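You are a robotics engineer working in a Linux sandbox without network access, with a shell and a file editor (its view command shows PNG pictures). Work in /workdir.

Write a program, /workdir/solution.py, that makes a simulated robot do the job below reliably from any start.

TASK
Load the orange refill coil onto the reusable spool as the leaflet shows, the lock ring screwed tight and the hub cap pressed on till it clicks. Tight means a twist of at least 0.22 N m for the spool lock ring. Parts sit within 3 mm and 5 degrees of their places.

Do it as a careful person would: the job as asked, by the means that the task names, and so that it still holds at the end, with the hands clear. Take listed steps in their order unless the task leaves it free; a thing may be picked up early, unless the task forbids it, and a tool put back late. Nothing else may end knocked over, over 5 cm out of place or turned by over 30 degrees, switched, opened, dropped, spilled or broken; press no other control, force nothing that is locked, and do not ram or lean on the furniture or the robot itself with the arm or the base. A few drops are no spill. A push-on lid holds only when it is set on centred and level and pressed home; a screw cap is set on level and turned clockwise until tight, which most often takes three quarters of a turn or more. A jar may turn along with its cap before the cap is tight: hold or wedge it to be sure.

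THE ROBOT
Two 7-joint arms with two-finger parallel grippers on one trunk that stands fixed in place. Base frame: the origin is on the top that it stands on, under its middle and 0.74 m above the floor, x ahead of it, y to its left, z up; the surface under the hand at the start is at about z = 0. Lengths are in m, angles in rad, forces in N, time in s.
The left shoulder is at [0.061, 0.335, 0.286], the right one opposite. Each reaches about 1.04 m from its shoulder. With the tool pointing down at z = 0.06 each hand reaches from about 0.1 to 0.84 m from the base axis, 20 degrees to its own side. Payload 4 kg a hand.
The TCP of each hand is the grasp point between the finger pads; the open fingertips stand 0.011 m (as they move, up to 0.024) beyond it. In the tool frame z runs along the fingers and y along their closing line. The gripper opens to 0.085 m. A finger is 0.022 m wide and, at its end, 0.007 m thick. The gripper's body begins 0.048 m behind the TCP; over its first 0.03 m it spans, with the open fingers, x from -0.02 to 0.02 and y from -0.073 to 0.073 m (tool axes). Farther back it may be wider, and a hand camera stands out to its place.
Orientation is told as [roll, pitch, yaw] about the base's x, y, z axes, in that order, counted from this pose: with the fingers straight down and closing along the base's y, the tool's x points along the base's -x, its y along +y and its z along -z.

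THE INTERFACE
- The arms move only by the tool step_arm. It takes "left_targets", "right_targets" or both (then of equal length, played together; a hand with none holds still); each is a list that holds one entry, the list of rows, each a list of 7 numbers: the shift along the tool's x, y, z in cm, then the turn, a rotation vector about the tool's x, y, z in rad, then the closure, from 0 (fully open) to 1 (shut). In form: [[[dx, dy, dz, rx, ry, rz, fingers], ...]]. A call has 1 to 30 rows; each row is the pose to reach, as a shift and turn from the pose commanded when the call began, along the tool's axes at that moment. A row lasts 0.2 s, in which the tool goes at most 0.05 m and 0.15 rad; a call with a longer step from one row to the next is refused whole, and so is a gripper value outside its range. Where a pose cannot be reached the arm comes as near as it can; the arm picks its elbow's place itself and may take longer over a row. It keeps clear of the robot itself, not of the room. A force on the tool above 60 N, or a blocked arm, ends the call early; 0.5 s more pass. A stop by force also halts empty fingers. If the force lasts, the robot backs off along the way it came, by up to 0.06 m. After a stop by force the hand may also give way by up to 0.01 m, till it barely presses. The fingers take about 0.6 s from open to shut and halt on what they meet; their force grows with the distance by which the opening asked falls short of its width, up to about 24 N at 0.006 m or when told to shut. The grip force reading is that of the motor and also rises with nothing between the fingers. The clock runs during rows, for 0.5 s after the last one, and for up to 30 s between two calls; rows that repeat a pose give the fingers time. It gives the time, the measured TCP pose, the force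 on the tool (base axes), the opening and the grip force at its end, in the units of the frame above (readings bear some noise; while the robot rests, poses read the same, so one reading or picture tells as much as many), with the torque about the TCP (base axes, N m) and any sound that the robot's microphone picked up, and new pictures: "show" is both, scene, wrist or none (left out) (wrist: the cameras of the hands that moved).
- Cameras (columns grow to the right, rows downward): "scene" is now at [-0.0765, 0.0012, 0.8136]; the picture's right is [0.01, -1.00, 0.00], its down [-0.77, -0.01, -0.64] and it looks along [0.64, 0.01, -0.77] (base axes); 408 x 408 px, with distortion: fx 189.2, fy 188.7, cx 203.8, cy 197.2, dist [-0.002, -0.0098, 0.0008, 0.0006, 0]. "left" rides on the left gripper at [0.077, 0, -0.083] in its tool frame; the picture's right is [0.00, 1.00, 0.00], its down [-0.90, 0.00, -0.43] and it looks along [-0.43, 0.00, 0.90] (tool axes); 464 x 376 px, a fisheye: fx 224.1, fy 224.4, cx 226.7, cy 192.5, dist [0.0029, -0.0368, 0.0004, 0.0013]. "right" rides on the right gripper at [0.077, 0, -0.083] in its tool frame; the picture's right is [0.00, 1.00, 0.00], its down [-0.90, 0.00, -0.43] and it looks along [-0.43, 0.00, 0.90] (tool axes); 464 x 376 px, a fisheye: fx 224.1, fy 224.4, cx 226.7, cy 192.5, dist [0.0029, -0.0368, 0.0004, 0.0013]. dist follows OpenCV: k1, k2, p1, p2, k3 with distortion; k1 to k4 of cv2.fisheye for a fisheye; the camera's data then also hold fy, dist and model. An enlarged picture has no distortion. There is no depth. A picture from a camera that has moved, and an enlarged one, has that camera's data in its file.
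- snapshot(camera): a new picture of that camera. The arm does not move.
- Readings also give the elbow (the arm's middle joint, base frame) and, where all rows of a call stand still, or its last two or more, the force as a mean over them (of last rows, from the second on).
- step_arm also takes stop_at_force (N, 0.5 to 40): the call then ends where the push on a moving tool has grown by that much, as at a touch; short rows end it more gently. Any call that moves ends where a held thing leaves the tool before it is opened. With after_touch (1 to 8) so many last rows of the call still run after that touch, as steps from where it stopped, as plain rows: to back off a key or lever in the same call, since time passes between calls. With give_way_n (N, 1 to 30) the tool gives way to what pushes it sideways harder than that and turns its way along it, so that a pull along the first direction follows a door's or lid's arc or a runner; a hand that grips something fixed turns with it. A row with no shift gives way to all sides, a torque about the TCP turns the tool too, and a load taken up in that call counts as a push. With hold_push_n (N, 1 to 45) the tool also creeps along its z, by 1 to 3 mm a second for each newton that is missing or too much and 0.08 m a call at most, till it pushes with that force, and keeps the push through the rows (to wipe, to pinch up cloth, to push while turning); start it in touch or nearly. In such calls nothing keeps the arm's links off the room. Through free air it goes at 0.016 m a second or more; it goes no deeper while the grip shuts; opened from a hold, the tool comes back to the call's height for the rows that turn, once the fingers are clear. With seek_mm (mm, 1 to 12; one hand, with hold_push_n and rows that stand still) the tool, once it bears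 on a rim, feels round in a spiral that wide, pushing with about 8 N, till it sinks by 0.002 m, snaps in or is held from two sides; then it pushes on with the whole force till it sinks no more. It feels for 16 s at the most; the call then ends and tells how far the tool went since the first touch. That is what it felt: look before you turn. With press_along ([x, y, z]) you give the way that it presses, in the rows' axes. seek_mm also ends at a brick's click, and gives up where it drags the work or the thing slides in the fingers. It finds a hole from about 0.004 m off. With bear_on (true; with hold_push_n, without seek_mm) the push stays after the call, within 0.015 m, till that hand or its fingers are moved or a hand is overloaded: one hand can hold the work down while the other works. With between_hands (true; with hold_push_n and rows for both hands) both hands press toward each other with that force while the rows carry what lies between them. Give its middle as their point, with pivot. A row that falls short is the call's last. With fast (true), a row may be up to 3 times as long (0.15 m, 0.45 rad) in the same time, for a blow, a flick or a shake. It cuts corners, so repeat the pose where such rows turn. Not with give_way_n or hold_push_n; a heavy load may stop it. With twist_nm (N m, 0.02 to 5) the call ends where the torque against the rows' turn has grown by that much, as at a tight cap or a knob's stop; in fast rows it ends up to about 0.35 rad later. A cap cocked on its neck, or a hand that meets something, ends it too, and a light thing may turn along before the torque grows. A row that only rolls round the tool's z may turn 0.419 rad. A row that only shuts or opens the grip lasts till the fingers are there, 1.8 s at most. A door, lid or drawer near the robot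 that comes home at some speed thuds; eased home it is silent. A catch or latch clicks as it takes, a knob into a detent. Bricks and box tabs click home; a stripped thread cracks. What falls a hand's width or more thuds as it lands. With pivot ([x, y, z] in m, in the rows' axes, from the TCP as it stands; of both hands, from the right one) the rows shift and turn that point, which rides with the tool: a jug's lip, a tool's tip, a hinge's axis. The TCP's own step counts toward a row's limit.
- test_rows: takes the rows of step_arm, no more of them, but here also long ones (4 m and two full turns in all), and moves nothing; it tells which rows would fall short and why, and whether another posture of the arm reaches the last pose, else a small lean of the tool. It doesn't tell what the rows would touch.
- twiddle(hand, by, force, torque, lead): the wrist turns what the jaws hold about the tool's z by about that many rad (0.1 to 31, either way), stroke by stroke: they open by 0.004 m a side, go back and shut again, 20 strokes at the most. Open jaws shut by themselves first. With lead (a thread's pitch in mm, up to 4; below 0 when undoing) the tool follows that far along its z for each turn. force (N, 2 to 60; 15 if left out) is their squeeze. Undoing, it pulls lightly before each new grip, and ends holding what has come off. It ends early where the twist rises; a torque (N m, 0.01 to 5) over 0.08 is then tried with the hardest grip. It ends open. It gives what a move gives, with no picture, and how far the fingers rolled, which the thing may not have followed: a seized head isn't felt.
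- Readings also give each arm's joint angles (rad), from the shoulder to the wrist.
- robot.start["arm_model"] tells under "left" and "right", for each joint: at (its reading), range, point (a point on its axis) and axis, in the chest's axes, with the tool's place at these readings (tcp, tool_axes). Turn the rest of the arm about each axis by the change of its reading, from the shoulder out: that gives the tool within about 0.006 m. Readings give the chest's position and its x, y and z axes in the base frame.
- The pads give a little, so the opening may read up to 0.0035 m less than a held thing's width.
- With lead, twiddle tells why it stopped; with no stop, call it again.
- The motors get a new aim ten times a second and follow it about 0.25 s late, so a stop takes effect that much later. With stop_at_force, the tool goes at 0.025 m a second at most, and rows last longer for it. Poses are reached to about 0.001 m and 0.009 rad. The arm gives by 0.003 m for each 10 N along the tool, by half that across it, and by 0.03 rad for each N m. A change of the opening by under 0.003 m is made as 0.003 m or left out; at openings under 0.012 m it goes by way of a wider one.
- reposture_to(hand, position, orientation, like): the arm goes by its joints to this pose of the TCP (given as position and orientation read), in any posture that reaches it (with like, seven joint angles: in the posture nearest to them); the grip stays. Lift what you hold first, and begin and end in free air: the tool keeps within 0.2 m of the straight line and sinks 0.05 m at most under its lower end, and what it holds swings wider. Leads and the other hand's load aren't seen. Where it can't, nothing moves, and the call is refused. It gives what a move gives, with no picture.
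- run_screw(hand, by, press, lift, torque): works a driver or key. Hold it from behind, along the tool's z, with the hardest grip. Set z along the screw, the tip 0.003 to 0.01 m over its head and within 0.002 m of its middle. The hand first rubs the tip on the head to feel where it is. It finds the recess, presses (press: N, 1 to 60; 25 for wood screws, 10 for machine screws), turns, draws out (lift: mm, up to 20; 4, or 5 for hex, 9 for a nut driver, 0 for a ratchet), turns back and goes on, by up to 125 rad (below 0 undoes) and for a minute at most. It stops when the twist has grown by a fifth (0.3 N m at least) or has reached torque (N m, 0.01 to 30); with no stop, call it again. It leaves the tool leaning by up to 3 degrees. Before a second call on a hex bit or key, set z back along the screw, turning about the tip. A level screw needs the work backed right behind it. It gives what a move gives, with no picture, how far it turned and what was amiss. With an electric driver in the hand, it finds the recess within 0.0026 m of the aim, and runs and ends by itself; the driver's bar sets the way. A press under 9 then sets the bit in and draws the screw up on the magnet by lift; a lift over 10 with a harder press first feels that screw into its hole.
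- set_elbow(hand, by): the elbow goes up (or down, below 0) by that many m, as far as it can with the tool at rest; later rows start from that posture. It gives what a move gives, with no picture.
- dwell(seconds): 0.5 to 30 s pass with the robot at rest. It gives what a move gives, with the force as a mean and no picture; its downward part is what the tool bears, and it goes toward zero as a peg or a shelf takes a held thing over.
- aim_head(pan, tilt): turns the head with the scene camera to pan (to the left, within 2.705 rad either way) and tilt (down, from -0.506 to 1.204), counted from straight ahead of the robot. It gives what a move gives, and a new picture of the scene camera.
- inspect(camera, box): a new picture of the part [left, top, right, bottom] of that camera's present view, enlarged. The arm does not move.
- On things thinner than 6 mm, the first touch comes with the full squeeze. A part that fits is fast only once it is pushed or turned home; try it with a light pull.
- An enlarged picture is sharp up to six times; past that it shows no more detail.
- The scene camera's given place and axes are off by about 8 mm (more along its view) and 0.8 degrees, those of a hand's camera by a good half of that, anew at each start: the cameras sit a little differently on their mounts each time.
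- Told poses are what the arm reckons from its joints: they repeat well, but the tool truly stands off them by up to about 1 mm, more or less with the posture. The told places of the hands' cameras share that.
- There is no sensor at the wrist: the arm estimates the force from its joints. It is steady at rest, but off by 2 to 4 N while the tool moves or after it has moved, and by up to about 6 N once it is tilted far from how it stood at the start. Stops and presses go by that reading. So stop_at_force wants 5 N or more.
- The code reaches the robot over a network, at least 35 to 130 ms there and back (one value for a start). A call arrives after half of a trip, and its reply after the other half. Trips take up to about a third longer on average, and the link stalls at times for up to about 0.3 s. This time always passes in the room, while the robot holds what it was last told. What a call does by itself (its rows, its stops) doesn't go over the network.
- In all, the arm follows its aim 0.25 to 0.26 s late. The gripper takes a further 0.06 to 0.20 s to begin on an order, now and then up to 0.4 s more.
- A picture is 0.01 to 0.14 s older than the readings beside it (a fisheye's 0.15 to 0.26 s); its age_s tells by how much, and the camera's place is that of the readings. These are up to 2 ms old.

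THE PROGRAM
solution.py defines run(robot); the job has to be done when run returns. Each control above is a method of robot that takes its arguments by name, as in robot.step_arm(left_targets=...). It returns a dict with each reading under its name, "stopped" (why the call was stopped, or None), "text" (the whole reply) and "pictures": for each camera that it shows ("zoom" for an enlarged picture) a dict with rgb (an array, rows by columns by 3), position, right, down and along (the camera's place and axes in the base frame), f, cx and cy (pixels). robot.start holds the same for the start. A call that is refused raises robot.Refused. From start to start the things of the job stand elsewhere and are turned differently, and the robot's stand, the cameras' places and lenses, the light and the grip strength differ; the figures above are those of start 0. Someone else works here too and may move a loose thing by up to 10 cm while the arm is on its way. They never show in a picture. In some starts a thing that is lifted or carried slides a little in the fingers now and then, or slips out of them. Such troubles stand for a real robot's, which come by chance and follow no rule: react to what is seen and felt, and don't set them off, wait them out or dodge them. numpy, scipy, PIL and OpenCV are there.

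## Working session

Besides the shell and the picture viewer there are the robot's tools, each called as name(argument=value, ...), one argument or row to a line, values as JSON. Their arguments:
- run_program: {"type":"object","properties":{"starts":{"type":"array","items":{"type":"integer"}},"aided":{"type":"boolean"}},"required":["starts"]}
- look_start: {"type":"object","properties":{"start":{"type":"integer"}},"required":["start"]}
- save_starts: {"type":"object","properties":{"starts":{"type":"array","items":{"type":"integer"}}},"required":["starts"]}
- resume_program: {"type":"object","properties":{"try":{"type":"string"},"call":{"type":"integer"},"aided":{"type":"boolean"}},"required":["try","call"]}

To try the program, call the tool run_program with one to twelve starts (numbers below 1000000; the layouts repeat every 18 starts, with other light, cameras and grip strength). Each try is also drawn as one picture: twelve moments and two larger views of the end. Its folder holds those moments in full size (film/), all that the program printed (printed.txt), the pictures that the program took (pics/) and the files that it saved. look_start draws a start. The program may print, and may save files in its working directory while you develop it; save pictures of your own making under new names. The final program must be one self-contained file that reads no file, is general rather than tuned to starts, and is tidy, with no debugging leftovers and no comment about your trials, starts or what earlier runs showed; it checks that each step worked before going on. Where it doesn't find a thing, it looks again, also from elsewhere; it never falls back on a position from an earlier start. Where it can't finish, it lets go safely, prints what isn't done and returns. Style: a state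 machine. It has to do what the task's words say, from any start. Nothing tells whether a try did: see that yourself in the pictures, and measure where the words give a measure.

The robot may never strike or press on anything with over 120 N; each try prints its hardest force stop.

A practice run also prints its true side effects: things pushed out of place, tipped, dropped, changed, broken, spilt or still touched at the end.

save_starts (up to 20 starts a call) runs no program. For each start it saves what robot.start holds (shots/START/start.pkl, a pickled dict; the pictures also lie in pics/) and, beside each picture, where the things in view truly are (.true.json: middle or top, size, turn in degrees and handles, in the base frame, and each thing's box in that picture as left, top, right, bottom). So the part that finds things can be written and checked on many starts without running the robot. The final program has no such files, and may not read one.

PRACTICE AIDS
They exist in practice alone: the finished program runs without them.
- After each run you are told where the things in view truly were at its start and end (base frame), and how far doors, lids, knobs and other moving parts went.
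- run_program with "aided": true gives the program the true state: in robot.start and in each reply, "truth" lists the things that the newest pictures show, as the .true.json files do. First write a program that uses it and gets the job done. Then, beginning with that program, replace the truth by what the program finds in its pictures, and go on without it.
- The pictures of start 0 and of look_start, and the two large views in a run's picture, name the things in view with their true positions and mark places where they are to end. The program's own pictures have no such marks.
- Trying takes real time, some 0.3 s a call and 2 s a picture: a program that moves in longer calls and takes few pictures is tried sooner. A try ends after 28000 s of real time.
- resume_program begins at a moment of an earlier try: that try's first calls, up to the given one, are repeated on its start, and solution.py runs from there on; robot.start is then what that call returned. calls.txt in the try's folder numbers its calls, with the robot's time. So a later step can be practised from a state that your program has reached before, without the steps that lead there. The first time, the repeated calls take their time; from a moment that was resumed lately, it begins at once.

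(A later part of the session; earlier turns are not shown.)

```bash
cd /workdir/dev; ls ../runs/026_start4003; tail -5 ../runs/026_start4003/calls.txt; cat > sheet_end.py <<'E'
# per try: the enlarged picture in which the capsule was checked, and the last one
import sys,glob,numpy as np
from PIL import Image, ImageDraw
runs=sorted(glob.glob(f'/workdir/runs/{sys.argv[1]}_*'))
S=205; W=Image.new('RGB',(S*8,S*((len(runs)+3)//4)))
for i,r in enumerate(runs):
    zs=sorted(glob.glob(r+'/pics/*_zoom.png'))
    def score(f):
        a=np.asarray(Image.open(f).convert('RGB')).astype(float); h,w=a.shape[:2]
        c=a[h//5:4*h//5,w//5:4*w//5]; R,G,B=np.moveaxis(c,-1,0)
        y=((G-B>50)&(G>0.68*R)&(R>G)).mean(); t=((G-R>35)&(B-R>15)).mean()
        return y>0.004 and t>0.03 and a.shape[0]==464
    cap=[f for f in zs[-16:] if score(f)]
    for k,f in enumerate((cap[-1] if cap else zs[0],zs[-1])):
        im=Image.open(f).convert('RGB').resize((S,S),Image.LANCZOS); ImageDraw.Draw(im).text((2,2),r.split('start')[1],fill=(255,255,0))
        W.paste(im,(((i%4)*2+k)*S,(i//4)*S))
W.save('/tmp/end.png')
E
python3 sheet_end.py 026
```

```text
calls.txt
film
film.png
pics
printed.txt
solution.py
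221 372.1 s step_arm
222 372.2 s inspect
223 375.0 s step_arm
224 375.0 s inspect
225 377.9 s step_arm
```

View /tmp/end.png

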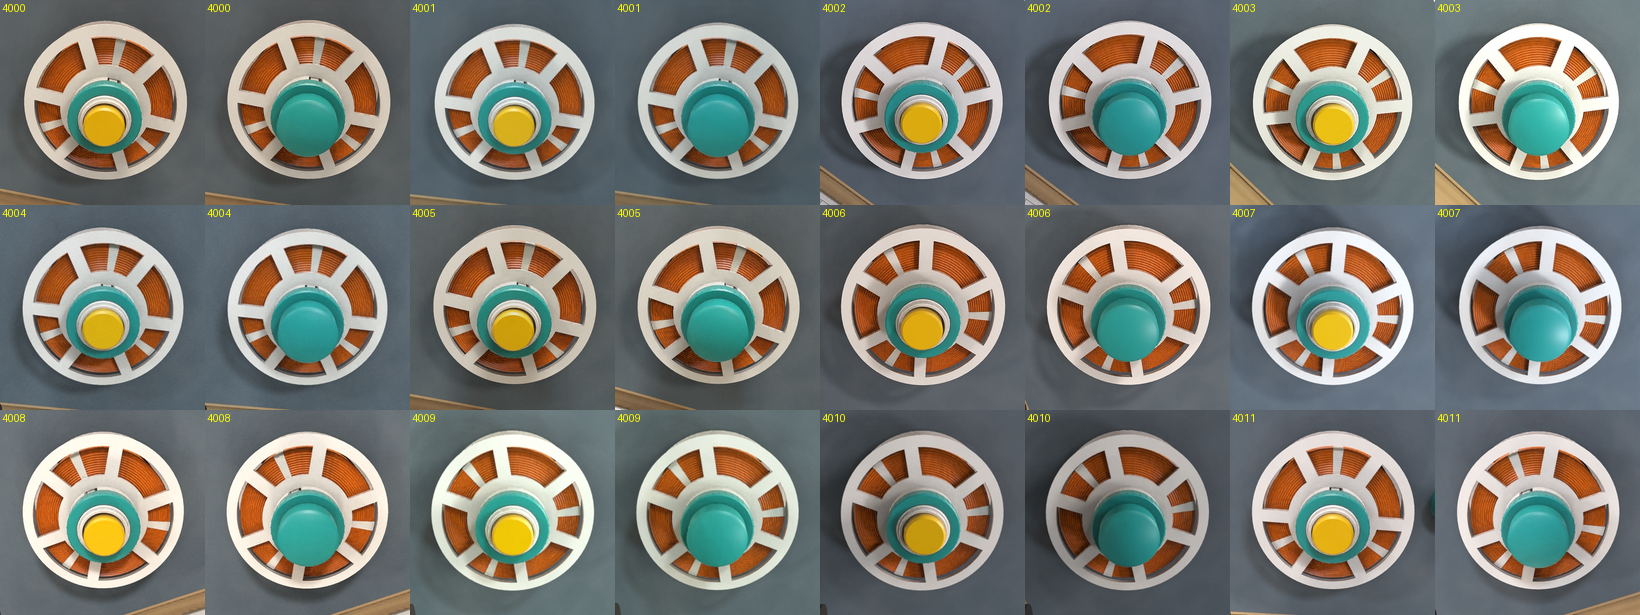

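run_program(
  starts=[4012,4013,4014,4015,4016,4017,51007,51008,51009,51010,51011,51012],
)

```text
start 4012: the program ran to its end; ended at 359 s after 206 calls; force stops 0; side effects: none; picture: runs/027_start4012/film.png
truly, at the start (base frame, m): filament refill coil middle [0.574, -0.142, 0.03], turned -168.0 degrees; spool top flange middle [0.644, 0.242, 0.017], turned 160.0 degrees; desiccant capsule middle [0.571, -0.258, 0.035], turned -67.0 degrees; spool lock ring middle [0.553, 0.38, 0.015], turned -91.0 degrees; spool hub cap middle [0.511, -0.34, 0.018], turned -173.0 degrees; spool refill leaflet middle [0.245, 0.03, 0.133], turned 90.0 degrees; reusable spool body middle [0.51, 0.03, 0.048], turned 90.0 degrees; spool refill board middle [0.51, 0.03, 0.009], turned 90.0 degrees
truly, at the end (base frame, m): filament refill coil middle [0.51, 0.032, 0.034], turned -152.0 degrees; spool top flange middle [0.51, 0.031, 0.063], turned 89.0 degrees; desiccant capsule middle [0.511, 0.032, 0.068], turned -73.0 degrees; spool lock ring middle [0.51, 0.032, 0.076], turned -101.0 degrees; spool hub cap middle [0.51, 0.032, 0.092], turned -178.0 degrees
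the spool is loaded

start 4013: the program ran to its end; ended at 339 s after 204 calls; force stops 0; side effects: none; picture: runs/027_start4013/film.png
truly, at the start (base frame, m): filament refill coil middle [0.539, -0.134, 0.03], turned 37.0 degrees; spool top flange middle [0.646, 0.209, 0.017], turned -160.0 degrees; desiccant capsule middle [0.487, -0.249, 0.035], turned -168.0 degrees; spool lock ring middle [0.608, 0.394, 0.015], turned 25.0 degrees; spool hub cap middle [0.534, -0.374, 0.014], turned 77.0 degrees; reusable spool body middle [0.51, 0.03, 0.048], turned 90.0 degrees; spool refill leaflet middle [0.245, 0.03, 0.133], turned 90.0 degrees; spool refill board middle [0.51, 0.03, 0.009], turned 90.0 degrees
truly, at the end (base frame, m): filament refill coil middle [0.51, 0.031, 0.034], turned 88.0 degrees; spool top flange middle [0.51, 0.031, 0.063], turned -92.0 degrees; desiccant capsule middle [0.51, 0.032, 0.068], turned -160.0 degrees; spool lock ring middle [0.51, 0.032, 0.076], turned 13.0 degrees; spool hub cap middle [0.51, 0.032, 0.092], turned 87.0 degrees
the spool is loaded

start 4014: the program ran to its end; ended at 363 s after 220 calls; force stops 0; side effects: none; picture: runs/027_start4014/film.png
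truly, at the start (base frame, m): filament refill coil middle [0.537, -0.13, 0.03], turned -84.0 degrees; spool top flange middle [0.588, 0.199, 0.022], turned -180.0 degrees; desiccant capsule middle [0.551, -0.346, 0.035], turned -87.0 degrees; spool lock ring middle [0.566, 0.312, 0.015], turned 74.0 degrees; spool hub cap middle [0.495, -0.314, 0.018], turned -2.0 degrees; reusable spool body middle [0.51, 0.03, 0.048], turned 90.0 degrees; spool refill leaflet middle [0.198, 0.054, 0.133], turned 87.0 degrees; spool refill board middle [0.51, 0.03, 0.009], turned 90.0 degrees
truly, at the end (base frame, m): filament refill coil middle [0.51, 0.029, 0.034], turned -30.0 degrees; spool top flange middle [0.51, 0.028, 0.063], turned 89.0 degrees; desiccant capsule middle [0.51, 0.029, 0.068], turned -89.0 degrees; spool lock ring middle [0.51, 0.029, 0.076], turned 11.0 degrees; spool hub cap middle [0.51, 0.029, 0.092], turned 2.0 degrees
refill coil: it is no longer where it was seen
the spool is loaded

start 4015: the program ran to its end; ended at 343 s after 207 calls; force stops 0; side effects: none; picture: runs/027_start4015/film.png
truly, at the start (base frame, m): filament refill coil middle [0.613, 0.039, 0.028], turned -9.0 degrees; spool top flange middle [0.493, 0.217, 0.024], turned 9.0 degrees; desiccant capsule middle [0.518, -0.39, 0.035], turned -168.0 degrees; spool lock ring middle [0.597, 0.371, 0.012], turned 35.0 degrees; spool hub cap middle [0.44, -0.282, 0.018], turned 92.0 degrees; spool refill leaflet middle [0.195, -0.02, 0.133], turned 90.0 degrees; reusable spool body middle [0.46, -0.02, 0.048], turned 90.0 degrees; spool refill board middle [0.46, -0.02, 0.009], turned 90.0 degrees
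truly, at the end (base frame, m): filament refill coil middle [0.46, -0.019, 0.034], turned -30.0 degrees; spool top flange middle [0.46, -0.02, 0.063], turned 89.0 degrees; spool lock ring middle [0.46, -0.019, 0.076], turned 21.0 degrees; spool hub cap middle [0.46, -0.019, 0.092], turned 88.0 degrees
the spool is loaded

start 4016: the program ran to its end; ended at 339 s after 204 calls; force stops 0; side effects: none; picture: runs/027_start4016/film.png
truly, at the start (base frame, m): filament refill coil middle [0.656, -0.282, 0.029], turned 121.0 degrees; spool top flange middle [0.577, 0.155, 0.024], turned -98.0 degrees; desiccant capsule middle [0.59, -0.456, 0.035], turned 45.0 degrees; spool lock ring middle [0.618, 0.315, 0.015], turned 142.0 degrees; spool hub cap middle [0.459, -0.456, 0.018], turned 63.0 degrees; reusable spool body middle [0.51, -0.07, 0.048], turned 90.0 degrees; spool refill leaflet middle [0.245, -0.07, 0.133], turned 90.0 degrees; spool refill board middle [0.51, -0.07, 0.009], turned 90.0 degrees
truly, at the end (base frame, m): filament refill coil middle [0.51, -0.071, 0.034], turned 92.0 degrees; spool top flange middle [0.51, -0.071, 0.063], turned -91.0 degrees; spool lock ring middle [0.51, -0.071, 0.076], turned 151.0 degrees; spool hub cap middle [0.51, -0.071, 0.092], turned 67.0 degrees
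the spool is loaded

start 4017: the program ran to its end; ended at 338 s after 197 calls; force stops 0; side effects: none; picture: runs/027_start4017/film.png
truly, at the start (base frame, m): filament refill coil middle [0.58, -0.233, 0.03], turned 100.0 degrees; spool top flange middle [0.644, 0.183, 0.017], turned -76.0 degrees; desiccant capsule middle [0.423, -0.444, 0.035], turned 2.0 degrees; spool lock ring middle [0.63, 0.056, 0.015], turned 49.0 degrees; spool hub cap middle [0.486, -0.421, 0.018], turned -55.0 degrees; reusable spool body middle [0.51, -0.07, 0.048], turned 90.0 degrees; spool refill leaflet middle [0.208, -0.005, 0.133], turned 90.0 degrees; spool refill board middle [0.51, -0.07, 0.009], turned 90.0 degrees
truly, at the end (base frame, m): filament refill coil middle [0.51, -0.069, 0.034], turned 90.0 degrees; spool top flange middle [0.51, -0.069, 0.063], turned -91.0 degrees; spool lock ring middle [0.51, -0.069, 0.076], turned 35.0 degrees; spool hub cap middle [0.51, -0.069, 0.092], turned -56.0 degrees
the spool is loaded

start 51007: the program ran to its end; ended at 413 s after 247 calls; force stops 0; side effects: none; picture: runs/027_start51007/film.png
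truly, at the start (base frame, m): filament refill coil middle [0.577, -0.143, 0.03], turned 38.0 degrees; spool top flange middle [0.593, 0.244, 0.022], turned -107.0 degrees; desiccant capsule middle [0.57, -0.354, 0.015], turned 0.0 degrees; spool lock ring middle [0.652, 0.439, 0.014], turned -73.0 degrees; spool hub cap middle [0.469, -0.307, 0.018], turned 11.0 degrees; reusable spool body middle [0.51, 0.08, 0.048], turned 90.0 degrees; spool refill leaflet middle [0.208, 0.018, 0.133], turned 91.0 degrees; spool refill board middle [0.51, 0.08, 0.009], turned 90.0 degrees
truly, at the end (base frame, m): filament refill coil middle [0.51, 0.08, 0.034], turned 89.0 degrees; spool top flange middle [0.51, 0.08, 0.063], turned -91.0 degrees; spool lock ring middle [0.51, 0.08, 0.076], turned -47.0 degrees; spool hub cap middle [0.51, 0.08, 0.092], turned 10.0 degrees
lock ring: it is no longer where it was seen
desiccant capsule: it slipped out of the fingers
the spool is loaded

start 51008: the program ran to its end; ended at 392 s after 243 calls; force stops 0; side effects: none; picture: runs/027_start51008/film.png
truly, at the start (base frame, m): filament refill coil middle [0.533, -0.175, 0.03], turned 110.0 degrees; spool top flange middle [0.629, 0.277, 0.018], turned 72.0 degrees; desiccant capsule middle [0.54, -0.413, 0.015], turned -5.0 degrees; spool lock ring middle [0.64, 0.42, 0.012], turned 12.0 degrees; spool hub cap middle [0.463, -0.368, 0.016], turned 173.0 degrees; reusable spool body middle [0.51, 0.03, 0.048], turned 90.0 degrees; spool refill board middle [0.51, 0.03, 0.009], turned 90.0 degrees; spool refill leaflet middle [0.201, -0.009, 0.133], turned 92.0 degrees
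truly, at the end (base frame, m): filament refill coil middle [0.51, 0.032, 0.034], turned 91.0 degrees; spool top flange middle [0.509, 0.032, 0.063], turned 91.0 degrees; spool lock ring middle [0.51, 0.032, 0.076], turned 1.0 degrees; spool hub cap middle [0.51, 0.032, 0.092], turned 172.0 degrees
desiccant capsule: it is no longer where it was seen
the spool is loaded

start 51009: the program ran to its end; ended at 343 s after 197 calls; force stops 0; side effects: none; picture: runs/027_start51009/film.png
truly, at the start (base frame, m): filament refill coil middle [0.632, -0.247, 0.03], turned -8.0 degrees; spool top flange middle [0.605, 0.155, 0.021], turned -160.0 degrees; desiccant capsule middle [0.584, -0.357, 0.035], turned 125.0 degrees; spool lock ring middle [0.583, 0.354, 0.015], turned 166.0 degrees; spool hub cap middle [0.506, -0.313, 0.018], turned -143.0 degrees; reusable spool body middle [0.51, -0.02, 0.048], turned 90.0 degrees; spool refill board middle [0.51, -0.02, 0.009], turned 90.0 degrees; spool refill leaflet middle [0.2, -0.06, 0.133], turned 88.0 degrees
truly, at the end (base frame, m): filament refill coil middle [0.51, -0.021, 0.034], turned -34.0 degrees; spool top flange middle [0.509, -0.021, 0.063], turned -91.0 degrees; desiccant capsule middle [0.51, -0.022, 0.068], turned 123.0 degrees; spool lock ring middle [0.51, -0.021, 0.076], turned 160.0 degrees; spool hub cap middle [0.51, -0.021, 0.092], turned -145.0 degrees
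the spool is loaded

start 51010: the program ran to its end; ended at 398 s after 251 calls; force stops 0; side effects: none; picture: runs/027_start51010/film.png
truly, at the start (base frame, m): filament refill coil middle [0.574, -0.142, 0.03], turned -168.0 degrees; spool top flange middle [0.644, 0.242, 0.017], turned 160.0 degrees; desiccant capsule middle [0.571, -0.258, 0.035], turned -67.0 degrees; spool lock ring middle [0.553, 0.38, 0.015], turned -91.0 degrees; spool hub cap middle [0.511, -0.34, 0.018], turned -173.0 degrees; spool refill leaflet middle [0.245, 0.03, 0.133], turned 90.0 degrees; reusable spool body middle [0.51, 0.03, 0.048], turned 90.0 degrees; spool refill board middle [0.51, 0.03, 0.009], turned 90.0 degrees
truly, at the end (base frame, m): filament refill coil middle [0.51, 0.032, 0.034], turned -151.0 degrees; spool top flange middle [0.51, 0.032, 0.063], turned 89.0 degrees; desiccant capsule middle [0.51, 0.031, 0.068], turned -71.0 degrees; spool lock ring middle [0.51, 0.032, 0.076], turned -100.0 degrees; spool hub cap middle [0.51, 0.032, 0.092], turned -172.0 degrees
refill coil: it slipped out of the fingers
refill coil: it is no longer where it was seen
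the spool is loaded

start 51011: the program ran to its end; ended at 386 s after 222 calls; force stops 0; side effects: none; picture: runs/027_start51011/film.png
truly, at the start (base frame, m): filament refill coil middle [0.539, -0.134, 0.03], turned 37.0 degrees; spool top flange middle [0.646, 0.209, 0.017], turned -160.0 degrees; desiccant capsule middle [0.487, -0.249, 0.035], turned -168.0 degrees; spool lock ring middle [0.608, 0.394, 0.015], turned 25.0 degrees; spool hub cap middle [0.534, -0.374, 0.014], turned 77.0 degrees; spool refill leaflet middle [0.245, 0.03, 0.133], turned 90.0 degrees; reusable spool body middle [0.51, 0.03, 0.048], turned 90.0 degrees; spool refill board middle [0.51, 0.03, 0.009], turned 90.0 degrees
truly, at the end (base frame, m): filament refill coil middle [0.51, 0.03, 0.034], turned 89.0 degrees; spool top flange middle [0.51, 0.03, 0.063], turned -91.0 degrees; spool lock ring middle [0.51, 0.03, 0.076], turned 9.0 degrees; spool hub cap middle [0.51, 0.03, 0.092], turned 86.0 degrees
desiccant capsule: the fingers did not close on it as they should
the spool is loaded

start 51012: the program ran to its end; ended at 368 s after 222 calls; force stops 0; side effects: none; picture: runs/027_start51012/film.png
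truly, at the start (base frame, m): filament refill coil middle [0.537, -0.13, 0.03], turned -84.0 degrees; spool top flange middle [0.588, 0.199, 0.022], turned -180.0 degrees; desiccant capsule middle [0.551, -0.346, 0.035], turned -87.0 degrees; spool lock ring middle [0.566, 0.312, 0.015], turned 74.0 degrees; spool hub cap middle [0.495, -0.314, 0.018], turned -2.0 degrees; reusable spool body middle [0.51, 0.03, 0.048], turned 90.0 degrees; spool refill board middle [0.51, 0.03, 0.009], turned 90.0 degrees; spool refill leaflet middle [0.198, 0.054, 0.133], turned 87.0 degrees
truly, at the end (base frame, m): filament refill coil middle [0.51, 0.031, 0.034], turned -30.0 degrees; spool top flange middle [0.51, 0.031, 0.063], turned 89.0 degrees; desiccant capsule middle [0.51, 0.03, 0.068], turned -77.0 degrees; spool lock ring middle [0.51, 0.031, 0.076], turned 63.0 degrees; spool hub cap middle [0.51, 0.031, 0.092], turned 6.0 degrees
lock ring: the fingers did not close on it as they should
the spool is loaded
```

```bash
cd /workdir/dev; python3 sheet_end.py 027; cmp ../solution.py final_a.py && cmp ../solution.py ../runs/027_start51012/solution.py && cmp ../solution.py ../runs/026_start4000/solution.py && echo same; cat ../runs/02[67]_*/printed.txt | sort | uniq -c; for f in ../runs/02[67]_*/printed.txt; do [ $(wc -l < $f) -gt 1 ] && echo $f; done | wc -l; ls /workdir
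```

```text
same
      1 desiccant capsule: it is no longer where it was seen
      1 desiccant capsule: it slipped out of the fingers
      1 desiccant capsule: the fingers did not close on it as they should
      1 hub cap: it is no longer where it was seen
      1 hub cap: it slipped out of the fingers
      1 lock ring: it is no longer where it was seen
      1 lock ring: the fingers did not close on it as they should
      2 refill coil: it is no longer where it was seen
      1 refill coil: it slipped out of the fingers
     24 the spool is loaded
      1 top flange: it slipped out of the fingers
9
dev
pics
runs
shots
solution.py
start0
```

View /tmp/end.png

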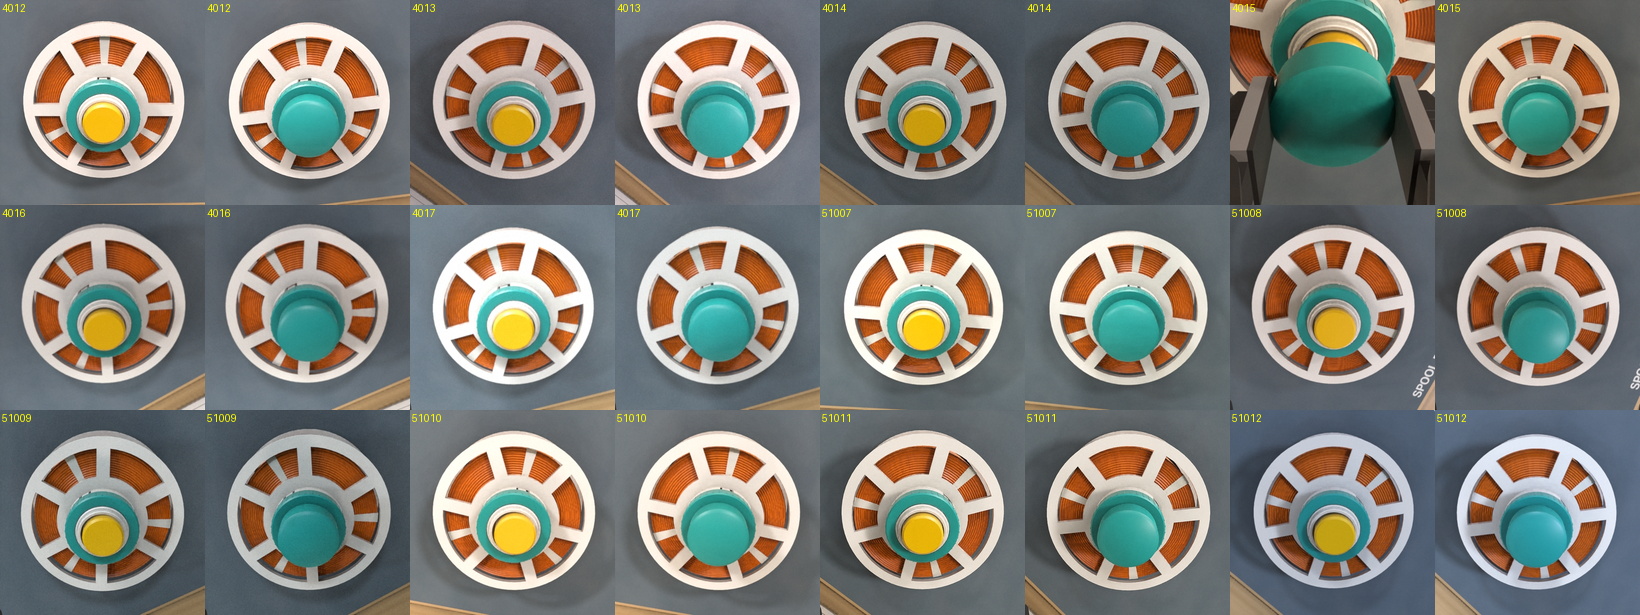

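View /workdir/runs/027_start51007/film.png

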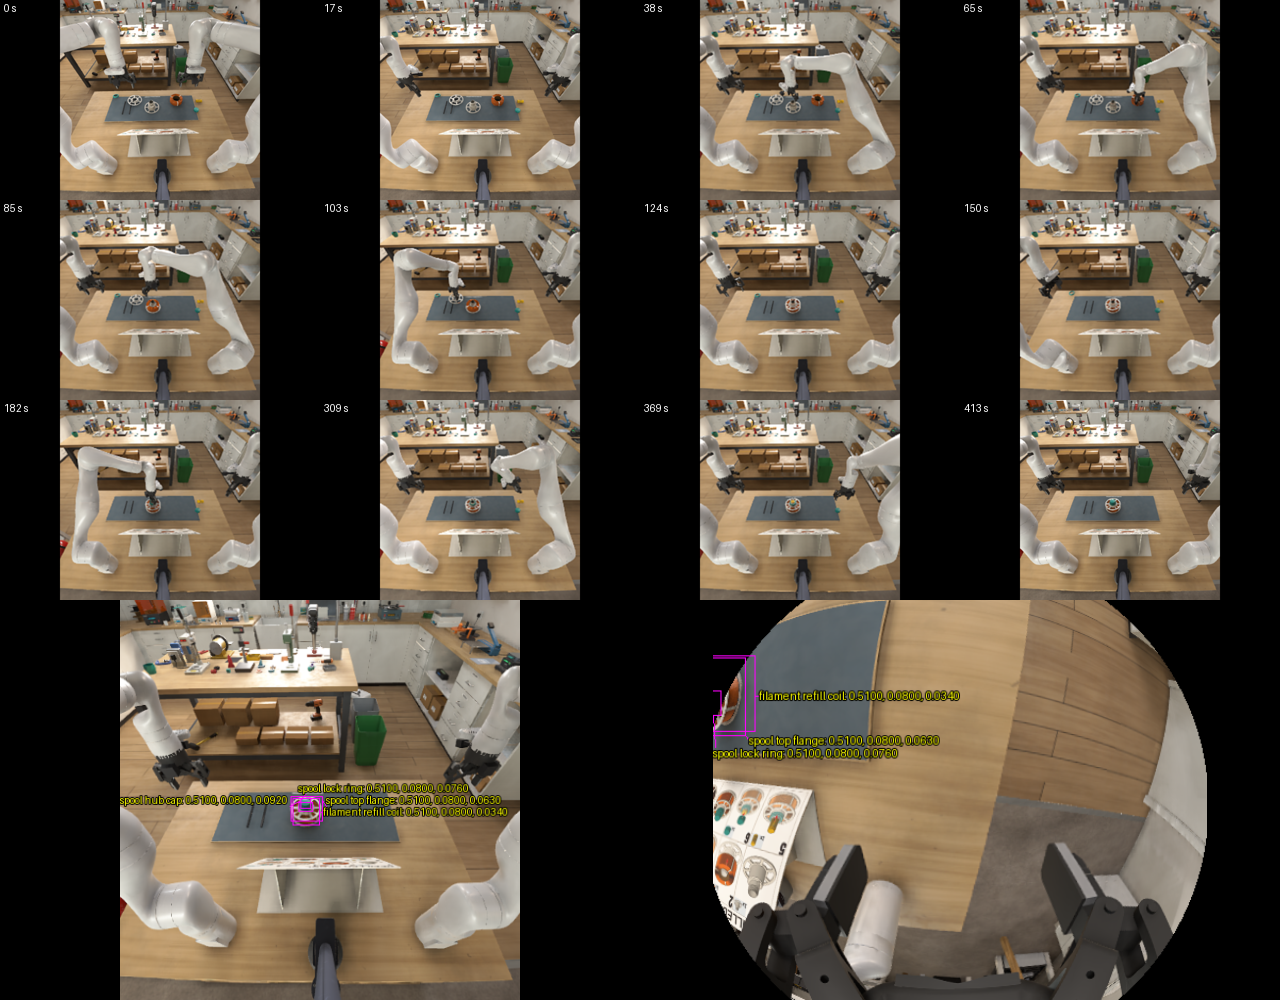

